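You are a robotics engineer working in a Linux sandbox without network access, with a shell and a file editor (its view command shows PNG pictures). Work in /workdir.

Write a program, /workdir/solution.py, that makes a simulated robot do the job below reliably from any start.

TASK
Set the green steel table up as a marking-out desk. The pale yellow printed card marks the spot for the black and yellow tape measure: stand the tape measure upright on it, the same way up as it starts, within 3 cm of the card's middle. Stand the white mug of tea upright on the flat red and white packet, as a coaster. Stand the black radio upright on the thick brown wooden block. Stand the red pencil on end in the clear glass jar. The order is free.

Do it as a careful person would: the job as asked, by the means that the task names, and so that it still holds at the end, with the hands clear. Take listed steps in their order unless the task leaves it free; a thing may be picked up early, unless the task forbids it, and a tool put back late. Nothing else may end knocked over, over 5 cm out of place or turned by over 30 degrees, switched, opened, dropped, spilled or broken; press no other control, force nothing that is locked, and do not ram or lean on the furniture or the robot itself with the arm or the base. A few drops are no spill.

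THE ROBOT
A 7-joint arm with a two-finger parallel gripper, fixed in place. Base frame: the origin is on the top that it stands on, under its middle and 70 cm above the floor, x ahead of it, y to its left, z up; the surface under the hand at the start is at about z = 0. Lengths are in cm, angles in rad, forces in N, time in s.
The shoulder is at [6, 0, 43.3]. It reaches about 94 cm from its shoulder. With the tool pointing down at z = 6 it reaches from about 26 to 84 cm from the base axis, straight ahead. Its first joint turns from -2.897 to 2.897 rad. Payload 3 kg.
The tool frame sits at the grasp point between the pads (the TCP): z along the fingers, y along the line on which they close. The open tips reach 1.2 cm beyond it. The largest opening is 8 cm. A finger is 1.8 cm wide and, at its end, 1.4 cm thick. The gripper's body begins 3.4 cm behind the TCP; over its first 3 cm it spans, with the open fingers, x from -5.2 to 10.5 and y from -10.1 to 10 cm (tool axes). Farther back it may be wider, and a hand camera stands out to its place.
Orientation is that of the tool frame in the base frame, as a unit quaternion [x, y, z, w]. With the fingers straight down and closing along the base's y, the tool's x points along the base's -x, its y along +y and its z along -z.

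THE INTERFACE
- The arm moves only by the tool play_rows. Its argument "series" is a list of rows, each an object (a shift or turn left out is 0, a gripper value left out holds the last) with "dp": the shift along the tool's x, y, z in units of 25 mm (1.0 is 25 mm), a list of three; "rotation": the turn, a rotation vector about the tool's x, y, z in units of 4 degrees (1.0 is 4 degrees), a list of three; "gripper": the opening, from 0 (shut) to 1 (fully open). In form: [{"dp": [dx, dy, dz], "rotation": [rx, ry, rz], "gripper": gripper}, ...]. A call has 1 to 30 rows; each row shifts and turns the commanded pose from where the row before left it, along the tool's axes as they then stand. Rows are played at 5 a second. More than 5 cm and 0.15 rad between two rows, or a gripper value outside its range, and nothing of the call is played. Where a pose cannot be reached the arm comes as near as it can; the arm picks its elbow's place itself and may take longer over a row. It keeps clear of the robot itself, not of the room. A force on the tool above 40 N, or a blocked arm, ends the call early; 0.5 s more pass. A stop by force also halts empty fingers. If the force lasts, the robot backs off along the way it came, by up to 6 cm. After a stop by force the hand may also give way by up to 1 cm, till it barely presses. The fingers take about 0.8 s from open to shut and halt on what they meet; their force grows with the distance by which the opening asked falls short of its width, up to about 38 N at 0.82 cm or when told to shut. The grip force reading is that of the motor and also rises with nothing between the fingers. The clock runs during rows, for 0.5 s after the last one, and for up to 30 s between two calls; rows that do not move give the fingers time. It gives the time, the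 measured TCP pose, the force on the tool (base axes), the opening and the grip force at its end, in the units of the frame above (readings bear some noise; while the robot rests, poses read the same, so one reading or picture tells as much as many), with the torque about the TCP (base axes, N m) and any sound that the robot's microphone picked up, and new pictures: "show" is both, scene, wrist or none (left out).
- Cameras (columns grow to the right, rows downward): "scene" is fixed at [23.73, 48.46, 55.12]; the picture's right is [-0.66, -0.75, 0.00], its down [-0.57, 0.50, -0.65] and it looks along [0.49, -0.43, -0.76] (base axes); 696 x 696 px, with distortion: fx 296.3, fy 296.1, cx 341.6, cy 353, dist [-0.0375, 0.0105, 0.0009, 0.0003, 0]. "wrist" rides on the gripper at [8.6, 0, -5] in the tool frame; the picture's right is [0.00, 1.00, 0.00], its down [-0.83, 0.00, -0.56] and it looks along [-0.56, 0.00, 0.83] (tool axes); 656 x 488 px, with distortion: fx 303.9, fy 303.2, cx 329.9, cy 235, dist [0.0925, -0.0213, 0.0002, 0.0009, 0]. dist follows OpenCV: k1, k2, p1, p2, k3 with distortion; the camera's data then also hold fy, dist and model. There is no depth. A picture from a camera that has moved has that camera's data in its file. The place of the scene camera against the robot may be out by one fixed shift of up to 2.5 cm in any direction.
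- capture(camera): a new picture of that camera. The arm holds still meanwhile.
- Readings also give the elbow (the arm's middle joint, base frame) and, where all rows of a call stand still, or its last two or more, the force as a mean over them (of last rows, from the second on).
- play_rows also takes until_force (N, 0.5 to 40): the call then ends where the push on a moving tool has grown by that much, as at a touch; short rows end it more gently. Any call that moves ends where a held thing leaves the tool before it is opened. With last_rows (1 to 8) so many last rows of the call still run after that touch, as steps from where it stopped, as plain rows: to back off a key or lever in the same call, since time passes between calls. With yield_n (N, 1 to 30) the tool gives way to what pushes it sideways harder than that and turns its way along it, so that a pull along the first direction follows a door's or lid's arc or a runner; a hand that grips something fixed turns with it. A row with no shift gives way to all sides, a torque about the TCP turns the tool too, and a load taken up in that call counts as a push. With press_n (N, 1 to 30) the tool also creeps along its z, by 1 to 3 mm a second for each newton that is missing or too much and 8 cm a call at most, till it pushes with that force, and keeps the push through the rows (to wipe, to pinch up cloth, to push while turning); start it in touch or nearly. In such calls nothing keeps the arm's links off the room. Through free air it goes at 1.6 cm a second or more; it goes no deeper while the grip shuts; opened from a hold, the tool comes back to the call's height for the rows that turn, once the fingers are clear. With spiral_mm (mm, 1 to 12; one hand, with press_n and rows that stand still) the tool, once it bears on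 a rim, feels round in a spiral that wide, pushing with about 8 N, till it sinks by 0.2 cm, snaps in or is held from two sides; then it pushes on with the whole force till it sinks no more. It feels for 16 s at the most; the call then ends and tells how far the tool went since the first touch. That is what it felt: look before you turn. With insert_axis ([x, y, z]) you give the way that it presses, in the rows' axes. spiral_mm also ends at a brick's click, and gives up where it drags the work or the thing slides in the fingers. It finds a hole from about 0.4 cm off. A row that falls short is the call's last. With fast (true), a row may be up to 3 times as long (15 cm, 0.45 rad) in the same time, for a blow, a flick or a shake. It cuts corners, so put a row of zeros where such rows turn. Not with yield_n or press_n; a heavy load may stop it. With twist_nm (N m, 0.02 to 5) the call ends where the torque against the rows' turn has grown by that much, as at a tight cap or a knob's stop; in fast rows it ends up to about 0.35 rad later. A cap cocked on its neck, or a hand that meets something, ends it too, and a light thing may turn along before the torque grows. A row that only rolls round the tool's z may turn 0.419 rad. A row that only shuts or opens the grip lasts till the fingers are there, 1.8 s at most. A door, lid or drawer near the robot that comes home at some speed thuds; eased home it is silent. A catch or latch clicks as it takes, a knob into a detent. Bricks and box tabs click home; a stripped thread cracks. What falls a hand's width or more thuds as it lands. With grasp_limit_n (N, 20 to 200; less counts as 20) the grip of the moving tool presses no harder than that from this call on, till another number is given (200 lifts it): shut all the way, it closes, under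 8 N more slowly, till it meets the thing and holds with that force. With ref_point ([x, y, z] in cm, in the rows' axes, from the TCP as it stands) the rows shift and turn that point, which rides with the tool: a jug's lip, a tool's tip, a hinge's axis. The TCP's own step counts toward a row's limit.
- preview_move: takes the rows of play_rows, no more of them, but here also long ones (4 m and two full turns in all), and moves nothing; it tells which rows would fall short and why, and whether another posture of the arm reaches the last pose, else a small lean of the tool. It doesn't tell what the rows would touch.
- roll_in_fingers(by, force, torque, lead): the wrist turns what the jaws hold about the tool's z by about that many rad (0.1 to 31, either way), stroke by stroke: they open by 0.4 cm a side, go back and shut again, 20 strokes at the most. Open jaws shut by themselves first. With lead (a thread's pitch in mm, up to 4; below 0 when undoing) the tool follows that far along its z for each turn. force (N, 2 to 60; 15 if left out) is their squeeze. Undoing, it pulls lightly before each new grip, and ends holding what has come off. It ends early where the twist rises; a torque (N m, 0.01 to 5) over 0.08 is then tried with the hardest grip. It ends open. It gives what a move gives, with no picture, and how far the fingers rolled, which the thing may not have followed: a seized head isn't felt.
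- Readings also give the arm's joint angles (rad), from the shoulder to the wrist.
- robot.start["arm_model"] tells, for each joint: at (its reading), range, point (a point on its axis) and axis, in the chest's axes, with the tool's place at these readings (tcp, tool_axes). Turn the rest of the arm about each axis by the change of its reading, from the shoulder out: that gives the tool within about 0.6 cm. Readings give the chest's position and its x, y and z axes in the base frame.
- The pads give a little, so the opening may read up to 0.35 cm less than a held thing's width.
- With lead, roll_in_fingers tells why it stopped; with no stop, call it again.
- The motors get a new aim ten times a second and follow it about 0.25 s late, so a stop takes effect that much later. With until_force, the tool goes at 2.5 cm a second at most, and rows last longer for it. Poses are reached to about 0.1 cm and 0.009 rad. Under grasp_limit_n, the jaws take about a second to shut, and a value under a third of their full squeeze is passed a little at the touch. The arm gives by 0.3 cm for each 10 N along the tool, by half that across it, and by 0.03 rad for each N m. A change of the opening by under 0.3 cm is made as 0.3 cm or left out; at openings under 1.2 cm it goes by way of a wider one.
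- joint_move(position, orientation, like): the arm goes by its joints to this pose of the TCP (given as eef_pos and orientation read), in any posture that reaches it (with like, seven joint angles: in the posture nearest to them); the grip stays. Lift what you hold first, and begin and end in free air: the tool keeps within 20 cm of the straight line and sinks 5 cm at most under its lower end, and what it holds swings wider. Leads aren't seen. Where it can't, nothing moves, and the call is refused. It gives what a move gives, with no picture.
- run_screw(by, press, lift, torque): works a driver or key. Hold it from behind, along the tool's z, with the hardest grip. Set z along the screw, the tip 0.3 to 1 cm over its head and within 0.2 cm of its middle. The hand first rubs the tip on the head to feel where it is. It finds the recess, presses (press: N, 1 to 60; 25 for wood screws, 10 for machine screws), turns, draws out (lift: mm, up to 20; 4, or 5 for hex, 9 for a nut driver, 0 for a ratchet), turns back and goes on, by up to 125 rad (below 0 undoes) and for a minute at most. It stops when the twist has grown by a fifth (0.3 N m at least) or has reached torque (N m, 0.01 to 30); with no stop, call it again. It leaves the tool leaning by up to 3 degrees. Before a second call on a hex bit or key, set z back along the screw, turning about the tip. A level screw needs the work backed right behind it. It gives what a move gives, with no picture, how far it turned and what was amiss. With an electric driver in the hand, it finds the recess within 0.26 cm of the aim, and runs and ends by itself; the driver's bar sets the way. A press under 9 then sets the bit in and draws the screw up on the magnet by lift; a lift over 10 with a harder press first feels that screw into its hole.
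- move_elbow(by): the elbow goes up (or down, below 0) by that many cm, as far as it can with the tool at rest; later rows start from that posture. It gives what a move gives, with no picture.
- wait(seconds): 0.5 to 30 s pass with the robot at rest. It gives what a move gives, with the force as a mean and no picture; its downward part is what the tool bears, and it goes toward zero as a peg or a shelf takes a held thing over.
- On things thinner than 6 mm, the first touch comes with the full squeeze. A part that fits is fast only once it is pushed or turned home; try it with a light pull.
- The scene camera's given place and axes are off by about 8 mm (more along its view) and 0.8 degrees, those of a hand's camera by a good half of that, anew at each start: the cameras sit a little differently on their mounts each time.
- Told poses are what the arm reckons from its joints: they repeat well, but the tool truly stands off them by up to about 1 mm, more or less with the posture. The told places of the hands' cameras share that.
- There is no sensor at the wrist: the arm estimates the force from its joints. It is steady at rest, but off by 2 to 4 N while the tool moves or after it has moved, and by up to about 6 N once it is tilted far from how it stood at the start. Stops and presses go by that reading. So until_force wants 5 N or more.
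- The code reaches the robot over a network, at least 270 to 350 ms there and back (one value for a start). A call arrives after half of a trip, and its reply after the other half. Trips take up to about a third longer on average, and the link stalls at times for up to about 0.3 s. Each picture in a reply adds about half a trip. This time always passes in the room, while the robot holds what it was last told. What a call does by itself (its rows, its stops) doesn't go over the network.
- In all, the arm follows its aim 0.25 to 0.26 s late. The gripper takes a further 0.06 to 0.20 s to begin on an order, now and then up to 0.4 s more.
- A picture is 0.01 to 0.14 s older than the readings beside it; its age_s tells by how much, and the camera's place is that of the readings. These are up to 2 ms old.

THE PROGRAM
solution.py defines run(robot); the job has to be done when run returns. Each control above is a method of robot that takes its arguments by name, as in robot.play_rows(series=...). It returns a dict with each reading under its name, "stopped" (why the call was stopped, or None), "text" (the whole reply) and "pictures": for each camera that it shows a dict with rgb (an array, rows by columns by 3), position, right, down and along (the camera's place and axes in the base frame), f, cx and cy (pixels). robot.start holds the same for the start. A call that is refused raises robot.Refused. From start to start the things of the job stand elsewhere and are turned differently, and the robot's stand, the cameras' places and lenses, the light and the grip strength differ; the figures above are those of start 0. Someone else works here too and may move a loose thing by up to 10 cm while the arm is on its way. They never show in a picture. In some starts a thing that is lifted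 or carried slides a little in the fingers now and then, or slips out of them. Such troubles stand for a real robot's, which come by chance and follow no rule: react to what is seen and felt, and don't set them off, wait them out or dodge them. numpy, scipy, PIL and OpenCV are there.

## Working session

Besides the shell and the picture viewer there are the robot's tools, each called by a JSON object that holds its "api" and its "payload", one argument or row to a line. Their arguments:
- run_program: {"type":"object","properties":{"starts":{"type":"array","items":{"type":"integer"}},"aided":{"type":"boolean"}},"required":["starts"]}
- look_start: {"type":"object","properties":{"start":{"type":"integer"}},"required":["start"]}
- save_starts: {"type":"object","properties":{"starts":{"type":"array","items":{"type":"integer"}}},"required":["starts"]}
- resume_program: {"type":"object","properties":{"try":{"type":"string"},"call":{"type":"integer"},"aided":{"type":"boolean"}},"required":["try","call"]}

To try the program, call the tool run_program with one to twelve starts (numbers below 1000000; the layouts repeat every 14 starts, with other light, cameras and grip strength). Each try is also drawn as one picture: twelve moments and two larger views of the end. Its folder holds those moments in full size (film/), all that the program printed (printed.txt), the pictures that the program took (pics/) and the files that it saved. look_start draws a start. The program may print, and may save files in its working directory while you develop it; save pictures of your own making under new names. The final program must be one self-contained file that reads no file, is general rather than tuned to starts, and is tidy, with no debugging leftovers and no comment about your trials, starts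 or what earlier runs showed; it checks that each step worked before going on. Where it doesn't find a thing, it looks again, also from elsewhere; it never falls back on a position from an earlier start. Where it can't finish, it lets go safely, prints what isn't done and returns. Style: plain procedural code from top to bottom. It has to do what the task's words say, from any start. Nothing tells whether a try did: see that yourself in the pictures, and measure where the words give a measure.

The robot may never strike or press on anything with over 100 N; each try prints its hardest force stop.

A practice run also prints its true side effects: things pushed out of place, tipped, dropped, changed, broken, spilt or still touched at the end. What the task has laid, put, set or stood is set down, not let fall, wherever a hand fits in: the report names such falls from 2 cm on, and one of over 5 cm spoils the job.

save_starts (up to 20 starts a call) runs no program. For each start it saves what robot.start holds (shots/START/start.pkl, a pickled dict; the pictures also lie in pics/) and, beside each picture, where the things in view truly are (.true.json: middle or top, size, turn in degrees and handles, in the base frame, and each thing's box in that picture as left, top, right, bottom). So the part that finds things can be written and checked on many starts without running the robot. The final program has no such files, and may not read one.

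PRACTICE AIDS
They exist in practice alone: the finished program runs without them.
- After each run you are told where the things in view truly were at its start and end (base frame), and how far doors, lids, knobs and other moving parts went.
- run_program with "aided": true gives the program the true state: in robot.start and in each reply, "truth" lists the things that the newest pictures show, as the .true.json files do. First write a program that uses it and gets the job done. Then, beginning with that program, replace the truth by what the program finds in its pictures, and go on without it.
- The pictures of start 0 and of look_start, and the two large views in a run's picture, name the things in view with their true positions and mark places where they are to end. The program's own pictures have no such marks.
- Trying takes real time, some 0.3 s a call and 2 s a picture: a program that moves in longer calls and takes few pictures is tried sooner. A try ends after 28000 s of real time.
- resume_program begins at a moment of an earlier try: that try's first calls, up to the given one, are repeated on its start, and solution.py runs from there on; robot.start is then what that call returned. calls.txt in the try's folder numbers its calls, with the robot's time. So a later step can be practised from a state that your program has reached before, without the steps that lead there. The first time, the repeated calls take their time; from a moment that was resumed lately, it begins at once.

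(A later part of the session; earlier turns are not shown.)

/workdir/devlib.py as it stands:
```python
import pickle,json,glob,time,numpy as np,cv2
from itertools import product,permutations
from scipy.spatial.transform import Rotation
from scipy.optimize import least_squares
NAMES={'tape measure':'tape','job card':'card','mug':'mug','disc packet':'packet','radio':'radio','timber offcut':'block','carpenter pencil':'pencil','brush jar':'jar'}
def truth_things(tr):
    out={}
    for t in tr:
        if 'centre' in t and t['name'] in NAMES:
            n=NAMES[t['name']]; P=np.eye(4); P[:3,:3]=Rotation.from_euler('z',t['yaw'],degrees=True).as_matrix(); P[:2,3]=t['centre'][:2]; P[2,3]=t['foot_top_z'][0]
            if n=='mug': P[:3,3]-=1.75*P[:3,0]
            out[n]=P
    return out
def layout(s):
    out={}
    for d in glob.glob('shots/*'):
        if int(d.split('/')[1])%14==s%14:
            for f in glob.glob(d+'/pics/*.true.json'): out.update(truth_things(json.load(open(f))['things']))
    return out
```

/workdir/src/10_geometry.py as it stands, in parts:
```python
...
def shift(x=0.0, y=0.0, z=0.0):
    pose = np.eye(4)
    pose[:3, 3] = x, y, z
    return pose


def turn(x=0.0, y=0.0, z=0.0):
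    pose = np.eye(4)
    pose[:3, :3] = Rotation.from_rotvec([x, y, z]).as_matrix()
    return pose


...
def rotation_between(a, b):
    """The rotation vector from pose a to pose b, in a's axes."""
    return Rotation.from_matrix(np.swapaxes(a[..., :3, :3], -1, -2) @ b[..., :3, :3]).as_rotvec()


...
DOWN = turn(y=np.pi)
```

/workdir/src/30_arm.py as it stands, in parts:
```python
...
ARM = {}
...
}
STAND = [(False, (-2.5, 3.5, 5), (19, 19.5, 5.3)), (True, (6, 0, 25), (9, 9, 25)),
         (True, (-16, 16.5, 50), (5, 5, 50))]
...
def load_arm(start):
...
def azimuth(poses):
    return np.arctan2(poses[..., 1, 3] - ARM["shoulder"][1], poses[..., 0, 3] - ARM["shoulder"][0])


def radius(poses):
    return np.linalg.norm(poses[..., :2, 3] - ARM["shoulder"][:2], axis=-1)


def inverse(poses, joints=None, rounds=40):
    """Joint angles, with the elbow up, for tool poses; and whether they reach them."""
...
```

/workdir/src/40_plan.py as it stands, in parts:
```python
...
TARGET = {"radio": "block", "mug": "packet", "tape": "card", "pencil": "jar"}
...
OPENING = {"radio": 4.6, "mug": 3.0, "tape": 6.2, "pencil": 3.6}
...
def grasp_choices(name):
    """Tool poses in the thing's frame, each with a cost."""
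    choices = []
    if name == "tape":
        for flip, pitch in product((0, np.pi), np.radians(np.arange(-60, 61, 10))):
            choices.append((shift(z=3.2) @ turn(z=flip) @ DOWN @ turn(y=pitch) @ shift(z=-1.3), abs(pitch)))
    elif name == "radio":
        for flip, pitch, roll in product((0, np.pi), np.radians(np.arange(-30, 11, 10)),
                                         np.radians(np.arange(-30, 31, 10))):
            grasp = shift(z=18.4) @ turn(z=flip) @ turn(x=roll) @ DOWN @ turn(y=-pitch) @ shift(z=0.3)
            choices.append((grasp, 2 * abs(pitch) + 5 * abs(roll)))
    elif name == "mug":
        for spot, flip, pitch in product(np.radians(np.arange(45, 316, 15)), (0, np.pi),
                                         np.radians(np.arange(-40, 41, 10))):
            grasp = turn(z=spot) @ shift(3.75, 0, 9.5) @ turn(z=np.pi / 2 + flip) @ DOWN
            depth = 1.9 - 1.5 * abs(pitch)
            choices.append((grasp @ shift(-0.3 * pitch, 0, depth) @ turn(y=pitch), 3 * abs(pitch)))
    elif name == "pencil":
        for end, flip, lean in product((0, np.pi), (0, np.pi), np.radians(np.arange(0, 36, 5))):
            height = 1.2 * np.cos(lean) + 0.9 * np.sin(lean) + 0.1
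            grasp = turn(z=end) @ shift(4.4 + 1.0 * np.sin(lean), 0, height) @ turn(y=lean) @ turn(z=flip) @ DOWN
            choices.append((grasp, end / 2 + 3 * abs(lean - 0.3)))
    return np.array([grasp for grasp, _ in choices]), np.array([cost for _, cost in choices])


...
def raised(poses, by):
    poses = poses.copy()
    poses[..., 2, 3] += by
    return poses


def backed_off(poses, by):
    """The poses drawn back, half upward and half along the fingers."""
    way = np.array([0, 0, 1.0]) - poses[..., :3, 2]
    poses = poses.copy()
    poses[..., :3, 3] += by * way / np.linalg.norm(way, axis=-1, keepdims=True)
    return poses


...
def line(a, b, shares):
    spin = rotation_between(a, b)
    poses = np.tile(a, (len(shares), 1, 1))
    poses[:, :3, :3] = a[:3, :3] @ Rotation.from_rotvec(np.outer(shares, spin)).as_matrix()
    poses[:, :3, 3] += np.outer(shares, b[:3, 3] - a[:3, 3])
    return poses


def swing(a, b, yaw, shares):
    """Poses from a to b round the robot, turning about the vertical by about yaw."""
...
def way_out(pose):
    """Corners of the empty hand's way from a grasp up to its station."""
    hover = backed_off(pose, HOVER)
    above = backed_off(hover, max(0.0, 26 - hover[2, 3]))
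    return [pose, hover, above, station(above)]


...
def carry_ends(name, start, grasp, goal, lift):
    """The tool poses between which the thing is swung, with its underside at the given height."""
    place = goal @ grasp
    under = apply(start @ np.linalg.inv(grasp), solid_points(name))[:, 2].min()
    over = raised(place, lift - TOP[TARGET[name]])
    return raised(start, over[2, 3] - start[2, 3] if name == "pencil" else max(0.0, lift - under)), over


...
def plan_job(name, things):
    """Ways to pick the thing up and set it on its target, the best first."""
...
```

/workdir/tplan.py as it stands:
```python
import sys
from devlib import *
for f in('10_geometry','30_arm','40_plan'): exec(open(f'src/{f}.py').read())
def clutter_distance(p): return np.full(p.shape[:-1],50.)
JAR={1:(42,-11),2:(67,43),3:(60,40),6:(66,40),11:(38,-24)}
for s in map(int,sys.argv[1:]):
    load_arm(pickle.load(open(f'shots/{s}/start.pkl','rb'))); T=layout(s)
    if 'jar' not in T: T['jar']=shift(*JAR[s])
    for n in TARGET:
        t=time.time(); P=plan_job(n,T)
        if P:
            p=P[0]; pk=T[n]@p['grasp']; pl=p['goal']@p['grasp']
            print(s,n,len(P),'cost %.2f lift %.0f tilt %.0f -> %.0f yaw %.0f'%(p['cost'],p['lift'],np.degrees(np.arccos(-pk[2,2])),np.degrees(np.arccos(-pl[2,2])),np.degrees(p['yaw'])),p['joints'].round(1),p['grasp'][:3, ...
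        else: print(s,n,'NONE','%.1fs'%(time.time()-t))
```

```bash
cd /workdir; cat > src/00_head.py <<'E'
"""Sets a table up as a marking-out desk: radio on block, mug on packet, tape measure on card, pencil in jar."""

from itertools import permutations, product

import cv2
import numpy as np
from scipy.optimize import least_squares
from scipy.spatial.transform import Rotation
E
cat > src/50_move.py <<'E'
# ---------------------------------------------------------------------------
# Moving
# ---------------------------------------------------------------------------

NOW = {}


def tool_pose(reply):
    pose = shift(*reply["eef_pos"])
    pose[:3, :3] = Rotation.from_quat(reply["orientation"]).as_matrix()
    return pose


def take_note(reply, aim=None):
    NOW["reply"], NOW["tool"] = reply, tool_pose(reply)
    NOW["aim"] = NOW["tool"] if aim is None or reply["stopped"] else aim
    return reply


def rows_through(poses, start):
    rows = []
    for before, pose in zip([start, *poses], poses):
        rows.append({"dp": ((pose[:3, 3] - before[:3, 3]) @ before[:3, :3] / 2.5).tolist(),
                     "rotation": (np.degrees(rotation_between(before, pose)) / 4).tolist()})
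    return rows


def play(robot, poses, gap=None, **options):
    rows = rows_through(poses, NOW["aim"])
    if gap is not None:
        rows[0]["gripper"] = float(np.clip(gap / 8, 0, 1))
    return take_note(robot.play_rows(series=rows, **options), poses[-1])


def eased(path, speed):
    """Pieces of a path, given as a function of its share, each beginning and ending at rest."""
    poses = path(np.linspace(0, 1, 9))
    length = np.linalg.norm(np.diff(poses[:, :3, 3], axis=0), axis=1).max() * 8
    angle = np.linalg.norm(rotation_between(poses[:-1], poses[1:]), axis=1).max() * 8
    rows = 1.6 * max(length, 33 * angle) / (0.2 * speed)
    count = int(rows // 27) + 1
    steps = np.arange(1, int(rows / count) + 3) / (int(rows / count) + 2)
    return [path((piece + (1 - np.cos(np.pi * steps)) / 2) / count) for piece in range(count)]


def straight(corners, speed):
    return [piece for a, b in zip(corners, corners[1:]) if not np.allclose(a, b, atol=0.003)
            for piece in eased(lambda shares: line(a, b, shares), speed)]


def travel(robot, pieces, gap=None, show=None):
    """Plays the pieces of a way in few calls; true if the tool came to its end."""
    calls = [[]]
    for piece in pieces:
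        if len(calls[-1]) + len(piece) > 29:
            calls.append([])
        calls[-1] += list(piece)
    calls[-1].append(calls[-1][-1] if calls[-1] else NOW["aim"])
    for poses in calls:
        reply = play(robot, poses, gap, **({"show": show} if show and poses is calls[-1] else {}))
        if reply["stopped"] or not near(NOW["tool"], poses[-1], 1.0, 0.06):
            take_note(reply)
            return False
    return True


def near(a, b, distance, angle):
    return np.linalg.norm(a[:3, 3] - b[:3, 3]) < distance and np.linalg.norm(rotation_between(a, b)) < angle


def go(robot, corners, speed=22.0, gap=None, show=None):
    return travel(robot, straight([NOW["aim"], *corners], speed), gap, show)


def in_reach(robot, poses):
    """Asks the robot whether it can pass through the poses from where it is."""
    try:
        return "short" not in robot.preview_move(series=rows_through(poses, NOW["aim"]))["text"]
    except robot.Refused:
        return False


def jump(robot, pose, joints):
    """Goes by the joints to a pose high over the table, in a posture like the given one."""
    try:
        reply = robot.joint_move(position=pose[:3, 3].tolist(), like=[float(angle) for angle in joints],
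                                 orientation=Rotation.from_matrix(pose[:3, :3]).as_quat().tolist())
    except robot.Refused:
        return False
    take_note(reply, pose)
    return near(NOW["tool"], pose, 1.0, 0.06)


def feel_down(robot, depth, force, step=0.15):
    """Lowers the tool gently by at most depth; true if it met something."""
    count = min(30, int(np.ceil(depth / step)))
    poses = line(NOW["aim"], raised(NOW["aim"], -depth), np.arange(1, count + 1) / count)
    return bool(play(robot, poses, until_force=force)["stopped"])


def set_gap(robot, gap, show=None, **options):
    if show:
        options["show"] = show
    return play(robot, [NOW["aim"]] * 3, gap, **options)["finger_gap"]
E
cat > src/dev_log.py <<'E'
import pickle as _pk, time as _time
class _Log:
    def __init__(s, robot):
        s.r=robot; s.Refused=robot.Refused; s.start=robot.start; s.log=[('start',{},robot.start)]; s.last={}; s.n=0; s.tr(robot.start)
    def tr(s,r):
        for t in r.get('truth') or []:
            if 'centre' in t and 'knob' not in t['name'] and 'long' not in t['name']:
                v=(t['centre'],t['yaw'],t['tilt'])
                o=s.last.get(t['name'])
                if o and (np.abs(np.subtract(o[0],v[0])).max()>.15 or abs(o[1]-v[1])>1.5 or abs(o[2]-v[2])>1.5):
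                    T=tool_pose(NOW['reply'] if 'eef_pos' not in r else r)
                    print('      T',t['name'],*v,'in tool',((np.array(v[0])-T[:3,3])@T[:3,:3]).round(2))
                    s.last[t['name']]=v
                if not o: s.last[t['name']]=v
    def __getattr__(s,name):
        def call(**kw):
            s.n+=1
            try: r=getattr(s.r,name)(**kw)
            except s.Refused as e:
                print('   #%d'%s.n,name,'REFUSED',str(e)[:200]); raise
            s.log.append((name,kw,r))
            if 'eef_pos' in r:
                extra=[l for l in r['text'].split('\n') if l.split(':')[0] not in('t','eef_pos','orientation','contact_force','torque','finger_gap','grip_force','joint angles','elbow','chest position','chest axes','mean force',"joints allow a turn about the tool's z of")]
                print('   #%d'%s.n,name[:5],len(kw.get('series',[])),'t%.0f'%r['t'],r['eef_pos'],'F',r['contact_force'],'M',r['torque'],'gap',r['finger_gap'],r['grip_force'],'q',np.round(r['joint angles'],1).tolist(),*( [r['stopped']] if r['stopped'] else []),*[e[:160] for e in extra if not r['stopped'] or r['stopped'] not in e])
            elif name=='preview_move' and 'every row' not in r['text']: print('   #%d'%s.n,name,r['text'][:250])
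            s.tr(r)
            return r
        return call
_run=run
def run(robot):
    L=_Log(robot)
    try: _run(L)
    finally:
        for _,_,r in L.log:
            for p in (r.get('pictures') or {}).values():
                if 'rgb' in p: p['png']=cv2.imencode('.png',p.pop('rgb'))[1]
        _pk.dump(L.log,open('log.pkl','wb'))
E
cat > src/aided_main.py <<'E'
NAMES={'tape measure':'tape','job card':'card','mug':'mug','disc packet':'packet','radio':'radio','timber offcut':'block','carpenter pencil':'pencil','brush jar':'jar'}
THINGS={}
def clutter_distance(p): return np.full(p.shape[:-1],50.)
def observe(skip=None):
    for t in NOW['reply'].get('truth') or []:
        if 'centre' in t and t['name'] in NAMES and NAMES[t['name']]!=skip and t['tilt']<30:
            n=NAMES[t['name']]; P=shift(*t['centre'][:2],t['foot_top_z'][0])@turn(z=np.radians(t['yaw']))
            if n=='mug': P=P@shift(-1.75)
            THINGS[n]=P
def plan_order(todo,things):
    best=[]
    for name in todo:
        plans=plan_job(name,things)
        if plans:
            rest=[name]+plan_order([n for n in todo if n!=name],{**things,name:plans[0]['goal']})
            if len(rest)==len(todo): return rest
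            best=max(best,rest,key=len)
    return best
def job(robot,name):
    for attempt in range(3):
        plans=plan_job(name,THINGS)
        if not plans: print('no plan'); return
        plan=plans[0]; seen=THINGS[name]; pick=seen@plan['grasp']; way=way_out(pick)
        print('JOB',name,'cost %.2f'%plan['cost'],'grasp',plan['grasp'][:3,3].round(1),plan['grasp'][:3,2].round(2),'q',plan['joints'].round(1))
        jump(robot,way[-1],plan['posture'])
        go(robot,way[-2:0:-1],gap=OPENING[name],show='both'); observe()
        print('err',(NOW['tool']-NOW['aim'])[:3,3].round(2))
        if near(seen,THINGS[name],1,.1): break
        go(robot,way[2:])
    pick=THINGS[name]@plan['grasp']
    if name=='pencil':
        go(robot,[raised(pick,.8)],12); feel_down(robot,1.4,6); print('touch',NOW['tool'][2,3]-pick[2,3]); go(robot,[raised(NOW['tool'],.15)],show='wrist')
    else: go(robot,[pick],12,show='wrist')
    print('err',(NOW['tool']-NOW['aim'])[:3,3].round(2))
    set_gap(robot,0,show='wrist')
    goal=plan['goal']; a,b=carry_ends(name,NOW['aim'],plan['grasp'],goal,plan['lift'])
    go(robot,[a],10,show='both')
    print('err',(NOW['tool']-NOW['aim'])[:3,3].round(2))
    old=THINGS[TARGET[name]]
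    travel(robot,eased(lambda s:swing(a,b,plan['yaw'],s),12),show='both'); observe(name)
    print('err',(NOW['tool']-NOW['aim'])[:3,3].round(2))
    d=shift(*(THINGS[TARGET[name]]-old)[:3,3]); goal=d@goal; place=goal@plan['grasp']
    if NOW['reply']['finger_gap']>.15:
        go(robot,[d@b,raised(place,1.5)],10,show='wrist')
        feel_down(robot,2.7,7); print('touch',NOW['tool'][2,3]-place[2,3])
        set_gap(robot,OPENING[name],show='wrist')
    THINGS[name]=goal
    way=way_out(NOW['aim']); go(robot,way[1:2],10,show='both'); go(robot,way[2:])
def run(robot):
    load_arm(robot.start); take_note(robot.start); observe()
    go(robot,[raised(NOW['aim'],max(0,38-NOW['aim'][2,3]))])
    for az,yaw in[(-1.0,-.3),(-.35,-.5),(.35,.5),(1.0,.3)]:
        p=shift(6)@turn(z=az)@shift(36,0,48)@turn(z=yaw)@DOWN
        jump(robot,p,inverse(p[None])[0][0]); go(robot,[],show='both'); observe()
    print(THINGS.keys())
    order=plan_order([n for n in['mug','tape','radio','pencil'] if TARGET[n] in THINGS],THINGS); print(order)
    for name in order: job(robot,name)
    p=shift(6)@turn(z=azimuth(THINGS['packet']))@shift(40,0,45)@DOWN
    jump(robot,p,inverse(p[None])[0][0]); go(robot,[],show='both')
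E
python3 - <<'E'
s=open('src/40_plan.py').read()
s=s.replace('''np.radians(np.arange(-30, 11, 10)),
                                         np.radians(np.arange(-30, 31, 10))):
            grasp = shift(z=18.4) @ turn(z=flip) @ turn(x=roll) @ DOWN @ turn(y=-pitch) @ shift(z=0.3)
''','''np.radians(np.arange(-10, 21, 5)),
                                         np.radians(np.arange(-30, 31, 10))):
            grasp = shift(z=18.4) @ turn(z=flip) @ turn(x=roll) @ DOWN @ turn(y=pitch) @ shift(z=0.3 - abs(pitch))
''')
s=s.replace('''    return raised(start, over[2, 3] - start[2, 3] if name == "pencil" else max(0.0, lift - under)), over
''','''    up = raised(start, over[2, 3] - start[2, 3] if name == "pencil" else max(0.0, lift - under))
    up[:2, 3] += np.clip(33 - radius(up), 0, 3) * (up[:2, 3] - ARM["shoulder"][:2]) / radius(up)
    return up, over
''')
open('src/40_plan.py','w').write(s)
s=open('src/30_arm.py').read()
s=s.replace("(False, (-2.5, 3.5, 5), (19, 19.5, 5.3))","(False, (-2.5, 3.5, 5), (18, 18.5, 5.3))")
open('src/30_arm.py','w').write(s)
E
python3 tplan.py 3 12 | grep radio
cat > build.sh <<'E'
#!/bin/bash
# usage: build.sh parts...
cd /workdir/src; python3 - "$@" <<'P'
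import sys
open('/workdir/solution.py','w').write('\n\n'.join(open(f).read() for f in sys.argv[1:]))
P
E
chmod +x build.sh; ./build.sh 00_head.py 10_geometry.py 30_arm.py 40_plan.py 50_move.py aided_main.py dev_log.py
```

```text
3 radio 31 cost 3.65 lift 20 tilt 10 -> 10 yaw 84 [ 1.  -0.1  0.   3.  -0.2  0.4 -0.3] [ 0.  -0.  18.3] 2.1s
12 radio 32 cost 4.26 lift 8 tilt 20 -> 20 yaw -39 [ 0.4 -0.1 -0.   3.   0.2  0.6  0.1] [-0.   0.  18.4] 0.6s
```

{"api": "run_program", "payload": {
  "starts": [0],
  "aided": true
}}

```text
start 0: the program ran to its end; ended at 164 s after 55 calls; force stops 0; side effects: none; picture: runs/003_start0/film.png
truly, at the start (base frame, cm): tape measure middle [36.1, -13.2, 3.3], turned -45.0 degrees; job card middle [38.6, 11.3, 0.0], turned -102.0 degrees; mug middle [46.8, -5.3, 4.8], turned 98.0 degrees; disc packet middle [57.6, 7.4, 1.3], turned 50.0 degrees; radio middle [64.3, 43.1, 9.6], turned -45.0 degrees; timber offcut middle [86.1, 19.7, 3.0], turned -45.0 degrees; carpenter pencil middle [49.1, 18.6, 0.4], turned 153.0 degrees; brush jar top [66.4, 16.5, 0.4], turned 6.0 degrees; brush jar middle [66.4, 16.5, 4.5], turned 6.0 degrees; radio tuning knob middle [67.7, 32.5, 5.6], turned to 0.0 degrees (shut 0.0, open 270.0); radio volume knob middle [64.4, 35.8, 5.6], turned to 0.0 degrees (shut 0.0, open 270.0)
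truly, at the end (base frame, cm): tape measure middle [38.6, 11.3, 3.4], turned 3.0 degrees; job card middle [38.6, 11.3, 0.0], turned -102.0 degrees; mug middle [57.2, 9.3, 7.2], turned 110.0 degrees; disc packet middle [57.6, 7.4, 1.2], turned 50.0 degrees; radio middle [86.3, 19.8, 15.6], turned -45.0 degrees; timber offcut middle [86.1, 19.7, 3.0], turned -45.0 degrees; carpenter pencil middle [55.8, 22.1, 0.4], turned 151.0 degrees; brush jar top [66.4, 16.5, 0.4], turned 6.0 degrees
truly, parts that move: radio tuning knob turns from 0 (shut) to 270 (open) degrees: 0 at the start, 0 to 0 on the way, 0 at the end; radio volume knob turns from 0 (shut) to 270 (open) degrees: 0 at the start, 0 to 0 on the way, 0 at the end
 -3.4] M [-0.06, 0.07, 0.0] gap 3.02 0.0 q [0.1, 0.0, 0.1, 2.2, -0.0, 0.9, -2.5]
JOB tape cost 1.61 grasp [0.2 0.  4.5] [-0.17  0.   -0.98] q [-0.5  0.6  0.1  2.7  0.1  0.1  0.3]
   #43 joint 0 t130 [44.09, -17.71, 37.99] F [3.2, -1.0, -1.7] M [0.13, 0.35, 0.03] gap 3.02 0.1 q [-0.4, -0.2, -0.0, 2.4, 0.1, 1.1, 0.3]
   #44 play_ 14 t134 [36.83, -13.91, 13.45] F [1.9, -2.0, -1.7] M [0.13, 0.11, 0.07] gap 6.24 0.1 q [-0.4, 0.2, -0.0, 2.8, 0.2, 0.3, 0.2]
err [0.02 0.   0.  ]
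   #45 play_ 9 t137 [36.3, -13.37, 4.44] F [2.8, -0.3, 0.9] M [0.07, 0.27, 0.18] gap 6.24 0.0 q [-0.5, 0.6, 0.1, 2.7, 0.3, 0.1, 0.1]
err [ 0.04 -0.01 -0.04]
   #46 play_ 3 t139 [36.3, -13.37, 4.44] F [2.5, -0.6, 1.2] M [0.1, 0.22, 0.17] gap 3.19 38.4 q [-0.5, 0.6, 0.1, 2.7, 0.3, 0.1, 0.1]
   #47 play_ 7 t142 [36.25, -13.38, 9.42] F [-0.1, 1.2, -2.4] M [-0.18, 0.12, 0.16] gap 3.19 38.2 q [-0.4, 0.4, 0.0, 2.8, 0.3, 0.2, 0.1]
      T tape measure [36.1, -13.2, 8.3] -45.0 0 in tool [0.04 0.02 1.14]
err [-0.01 -0.02 -0.06]
   #48 play_ 21 t147 [38.83, 11.35, 9.45] F [1.7, -1.6, -3.3] M [0.06, 0.1, -0.01] gap 3.19 38.1 q [0.2, 0.4, 0.1, 2.7, -0.0, 0.2, 0.3]
      T tape measure [38.6, 11.3, 8.4] 3.0 0 in tool [ 0.05 -0.04  1.07]
err [ 0.    0.04 -0.03]
   #49 play_ 5 t149 [38.86, 11.41, 6.07] F [2.7, -0.2, -1.9] M [0.08, 0.27, 0.22] gap 3.19 38.0 q [0.2, 0.5, 0.1, 2.7, -0.0, 0.1, 0.3]
      T tape measure [38.7, 11.4, 5.0] 3.0 0 in tool [-0.03 -0.    1.08]
   #50 play_ 19 t153 [38.82, 11.33, 4.5] F [2.8, -0.3, -3.2] M [-0.1, 0.24, 0.18] gap 3.19 37.8 q [0.2, 0.6, 0.1, 2.6, -0.0, 0.1, 0.3] stopped in row 14: the force on the tool changed by as much as was asked; the commanded pose now lies on the row's line, as far along as the tool got
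      T tape measure [38.6, 11.3, 3.4] 3.0 0 in tool [ 0.03 -0.02  1.12]
touch -0.08025007891587066
   #51 play_ 3 t155 [38.82, 11.33, 4.49] F [2.9, -0.3, -0.4] M [-0.1, 0.23, 0.17] gap 6.18 0.1 q [0.2, 0.6, 0.1, 2.6, -0.0, 0.1, 0.3]
   #52 play_ 10 t158 [39.55, 11.38, 13.42] F [2.8, 1.5, -2.6] M [-0.3, 0.28, -0.1] gap 6.18 0.1 q [0.2, 0.3, 0.1, 2.7, 0.0, 0.3, 0.2]
   #53 play_ 13 t161 [45.87, 13.14, 38.02] F [2.2, -1.4, -2.8] M [0.09, 0.25, 0.04] gap 6.18 0.0 q [0.1, -0.2, 0.2, 2.4, 0.1, 1.1, 0.2]
   #54 joint 0 t163 [45.62, 5.66, 45.07] F [1.0, -0.1, -1.2] M [0.03, -0.02, 0.03] gap 6.18 0.0 q [0.1, -0.5, 0.0, 2.5, 0.0, 1.1, -0.0]
   #55 play_ 1 t164 [45.64, 5.69, 45.04] F [0.6, -0.4, -1.6] M [0.0, -0.08, 0.07] gap 6.18 0.0 q [0.1, -0.5, 0.0, 2.5, 0.0, 1.1, 0.0]
```

```bash
cd /workdir; grep -n "" runs/003_start0/printed.txt | sed -n '9,75p' | sed 's/; the commanded pose.*//; s/ q \[.*\]\(.*\)$/\1/' | cut -c1-150
```

```text
9:   #9 play_ 1 t16 [25.45, 30.31, 47.99] F [2.2, -0.4, -1.5] M [-0.05, 0.4, 0.08] gap 7.99 0.1
10:dict_keys(['tape', 'card', 'mug', 'packet', 'radio', 'block', 'pencil', 'jar'])
11:['radio', 'pencil', 'mug', 'tape']
12:JOB radio cost 1.38 grasp [ 0.   0.  18.2] [ 0.09  0.17 -0.98]
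13:   #10 joint 0 t28 [58.96, 39.41, 38.0] F [0.4, 0.6, -0.2] M [-0.1, 0.02, -0.09] gap 7.99 0.0
14:   #11 play_ 7 t30 [63.5, 42.87, 27.18] F [1.3, 0.0, -2.1] M [-0.18, -0.02, 0.11] gap 4.59 0.0
15:err [-0.01  0.03  0.03]
16:   #12 play_ 9 t33 [64.32, 43.07, 18.22] F [1.9, -0.7, 0.2] M [0.14, 0.12, 0.08] gap 4.59 0.1
17:err [-0.02 -0.04  0.03]
18:   #13 play_ 3 t35 [64.34, 43.08, 18.24] F [2.9, -0.3, 0.7] M [0.28, 0.3, 0.19] gap 1.16 38.2
19:   #14 play_ 9 t38 [64.31, 43.1, 26.64] F [1.5, -1.4, -13.4] M [0.1, -0.05, -0.32] gap 1.16 38.2
20:      T radio [64.3, 43.2, 18.0] -45.0 1 in tool [-0.81  1.44  8.48]
21:err [-0.03 -0.01 -0.05]
22:   #15 play_ 25 t44 [86.16, 19.67, 26.64] F [-0.9, -0.6, -10.6] M [0.04, 0.11, 0.05] gap 1.16 38.2
23:      T radio [86.2, 19.8, 18.0] -45.0 1 in tool [-0.8   1.38  8.49]
24:err [ 0.02 -0.04 -0.05]
25:   #16 play_ 3 t46 [86.14, 19.61, 25.67] F [0.5, -1.0, -10.4] M [0.22, -0.05, -0.03] gap 1.16 38.4
26:      T radio [86.2, 19.7, 17.0] -45.0 1 in tool [-0.76  1.4   8.52]
27:   #17 play_ 19 t50 [86.27, 19.67, 24.28] F [1.2, 0.1, -7.1] M [0.12, -0.01, 0.05] gap 1.16 37.6 stopped in row 14: the force on the tool changed b
28:      T radio [86.3, 19.8, 15.6] -45.0 1 in tool [-0.83  1.39  8.53]
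29:touch 0.08870441997861889
30:   #18 play_ 3 t52 [86.26, 19.68, 24.27] F [0.8, -0.6, -0.7] M [-0.03, 0.09, -0.09] gap 4.56 0.0
31:   #19 play_ 10 t55 [85.38, 19.4, 33.23] F [2.4, -0.7, -2.0] M [0.06, 0.31, 0.05] gap 4.56 0.0
32:   #20 play_ 8 t57 [70.06, 15.51, 37.98] F [1.7, 0.9, -1.0] M [-0.14, 0.15, -0.06] gap 4.56 0.2
33:JOB pencil cost 2.06 grasp [4.7 0.  1.5] [-0.26  0.   -0.97]
34:   #21 joint 0 t60 [42.05, 22.19, 38.0] F [1.3, 0.4, 0.5] M [-0.09, 0.19, -0.03] gap 4.56 0.1
35:   #22 play_ 14 t64 [43.89, 21.28, 10.43] F [-0.6, 0.8, 0.5] M [-0.13, 0.01, 0.1] gap 3.56 0.1
36:err [-0.01  0.03  0.01]
37:   #23 play_ 8 t67 [44.96, 20.65, 2.32] F [1.8, 1.5, 0.3] M [-0.27, 0.14, -0.05] gap 3.56 0.0
38:      T carpenter pencil [55.8, 22.1, 0.4] 151.0 0 in tool [ 8.2  -6.2   4.19]
39:   #24 play_ 10 t69 [44.93, 20.76, 1.43] F [0.4, -0.7, 2.6] M [-0.1, 0.14, 0.16] gap 3.56 0.4 stopped in row 8: the force on the tool changed by as
40:touch -0.062048132139150836
41:   #25 play_ 3 t70 [44.9, 20.73, 1.58] F [1.6, -1.0, 0.1] M [0.04, 0.18, 0.08] gap 3.56 0.1
42:err [-0.03 -0.03  0.  ]
43:   #26 play_ 3 t73 [44.89, 20.73, 1.57] F [1.6, -0.8, 0.1] M [0.01, 0.17, 0.07] gap 0.0 29.3
44:   #27 play_ 19 t77 [44.94, 20.67, 21.63] F [2.9, -1.0, -2.4] M [0.18, 0.22, -0.2] gap 0.0 30.1
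45:err [ 0.01 -0.09 -0.03]
46:   #28 play_ 21 t83 [55.85, 19.31, 21.6] F [1.5, -0.4, -1.0] M [-0.25, 0.05, 0.12] gap 0.0 29.9
47:   #29 play_ 22 t88 [66.81, 15.45, 21.65] F [1.4, 1.7, -0.7] M [-0.02, -0.19, 0.26] gap 0.0 29.3
48:err [ 0.02 -0.03 -0.01]
49:   #30 play_ 10 t91 [68.82, 10.26, 28.84] F [1.9, 0.5, -1.3] M [0.19, 0.02, 0.2] gap 0.0 29.6
50:   #31 play_ 6 t94 [68.82, 10.27, 38.02] F [1.5, 0.3, -1.7] M [0.13, -0.03, 0.35] gap 0.0 29.6
51:JOB mug cost 0.42 grasp [ 2.7 -2.7  7.6] [ 0.  0. -1.]
52:   #32 joint 0 t97 [49.32, -4.03, 38.01] F [3.2, -1.5, -0.7] M [0.17, 0.26, 0.02] gap 0.0 29.4
53:   #33 play_ 12 t100 [49.25, -4.03, 16.57] F [3.0, -1.8, -0.9] M [0.11, 0.26, 0.08] gap 3.0 0.2
54:err [-0.05  0.01 -0.03]
55:   #34 play_ 9 t103 [49.33, -4.04, 7.63] F [1.2, 0.1, 1.4] M [-0.17, 0.03, 0.07] gap 3.0 0.1
56:err [ 0.03 -0.    0.03]
57:   #35 play_ 3 t105 [49.31, -4.08, 7.68] F [1.0, -0.1, 2.3] M [-0.44, 0.38, 0.13] gap 0.54 37.6
58:   #36 play_ 7 t108 [49.33, -4.0, 12.58] F [2.5, -0.6, -6.7] M [0.02, 0.08, -0.07] gap 0.54 37.6
59:      T mug [47.0, -5.1, 9.6] 98.0 2 in tool [-1.2   2.29  2.98]
60:err [ 0.03  0.04 -0.02]
61:   #37 play_ 15 t112 [59.21, 10.77, 12.63] F [1.0, -1.8, -6.0] M [0.22, -0.09, 0.08] gap 0.54 38.7
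62:      T mug [57.1, 9.2, 9.6] 110.0 2 in tool [-1.24  2.33  3.02]
63:err [ 0.03 -0.03  0.03]
64:   #38 play_ 3 t114 [59.2, 10.77, 11.56] F [1.9, -0.5, -5.0] M [0.17, 0.17, 0.12] gap 0.54 38.6
65:      T mug [57.1, 9.2, 8.6] 110.0 2 in tool [-1.23  2.32  2.95]
66:   #39 play_ 19 t117 [59.26, 10.85, 10.28] F [2.7, 1.2, -2.5] M [0.08, 0.16, -0.03] gap 0.54 37.8 stopped in row 13: the force on the tool changed 
67:      T mug [57.1, 9.3, 7.3] 109.0 1 in tool [-1.29  2.31  2.99]
68:touch 0.17999999999999972
69:   #40 play_ 3 t119 [59.16, 10.77, 10.29] F [2.3, 0.9, -1.2] M [-0.08, 0.25, -0.07] gap 3.02 0.1
70:   #41 play_ 10 t122 [59.17, 10.81, 19.27] F [1.0, -0.9, -0.5] M [-0.03, 0.06, 0.01] gap 3.02 0.0
71:   #42 play_ 11 t125 [59.11, 10.74, 37.98] F [0.5, 0.3, -3.4] M [-0.06, 0.07, 0.0] gap 3.02 0.0
72:JOB tape cost 1.61 grasp [0.2 0.  4.5] [-0.17  0.   -0.98]
73:   #43 joint 0 t130 [44.09, -17.71, 37.99] F [3.2, -1.0, -1.7] M [0.13, 0.35, 0.03] gap 3.02 0.1
74:   #44 play_ 14 t134 [36.83, -13.91, 13.45] F [1.9, -2.0, -1.7] M [0.13, 0.11, 0.07] gap 6.24 0.1
75:err [0.02 0.   0.  ]
```

```bash
cd /workdir; python3 - <<'E'
s=open('src/dev_log.py').read()
s=s.replace("import pickle as _pk, time as _time\n","import pickle as _pk, time as _time, builtins as _b\n_out=open('dev.txt','w')\ndef print(*a):\n    _b.print(*a,file=_out,flush=True)\n")
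s=s.replace("*( [r['stopped']] if r['stopped'] else [])","*( [r['stopped'].split('; the comm')[0]] if r['stopped'] else [])")
open('src/dev_log.py','w').write(s)
s=open('src/aided_main.py').read()
s=s.replace('''        if near(seen,THINGS[name],1,.1): break
        go(robot,way[2:])
    pick=THINGS[name]@plan['grasp']
    if name=='pencil':
        go(robot,[raised(pick,.8)],12); feel_down(robot,1.4,6); print('touch',NOW['tool'][2,3]-pick[2,3]); go(robot,[raised(NOW['tool'],.15)],show='wrist')
    else: go(robot,[pick],12,show='wrist')
''','''        if near(seen,THINGS[name],1,.1):
            pick=THINGS[name]@plan['grasp']
            go(robot,[backed_off(pick,3)],12,show='wrist'); observe()
        if near(seen,THINGS[name],1,.1):
            if name=='pencil':
                go(robot,[raised(pick,.8)],12); feel_down(robot,1.4,6); print('touch',NOW['tool'][2,3]-pick[2,3]); go(robot,[raised(NOW['tool'],.15)],show='wrist')
            else: go(robot,[pick],12,show='wrist')
            observe()
        if near(seen,THINGS[name],1,.1): break
        print('MOVED')
        go(robot,way[1:])
''')
s=s.replace("    if NOW['reply']['finger_gap']>.15:","    if NOW['reply']['finger_gap']<=.15: print('LOST')\n    else:")
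s=s.replace("    for name in order: job(robot,name)","    for name in order: job(robot,name)\n    for name in TARGET:\n        if name not in order: print('NOT PLANNED',name)")
s=s.replace("    print(THINGS.keys())","""    if 'jar' not in THINGS:
        p=shift(6)@turn(z=azimuth(THINGS['packet'])/2+azimuth(THINGS['block'])/2)@shift(55,0,32)@DOWN
        jump(robot,p,inverse(p[None])[0][0]); go(robot,[],show='both'); observe()
    print(THINGS.keys())""")
open('src/aided_main.py','w').write(s)
E
./build.sh 00_head.py 10_geometry.py 30_arm.py 40_plan.py 50_move.py aided_main.py dev_log.py
```

```text
(no output)
```

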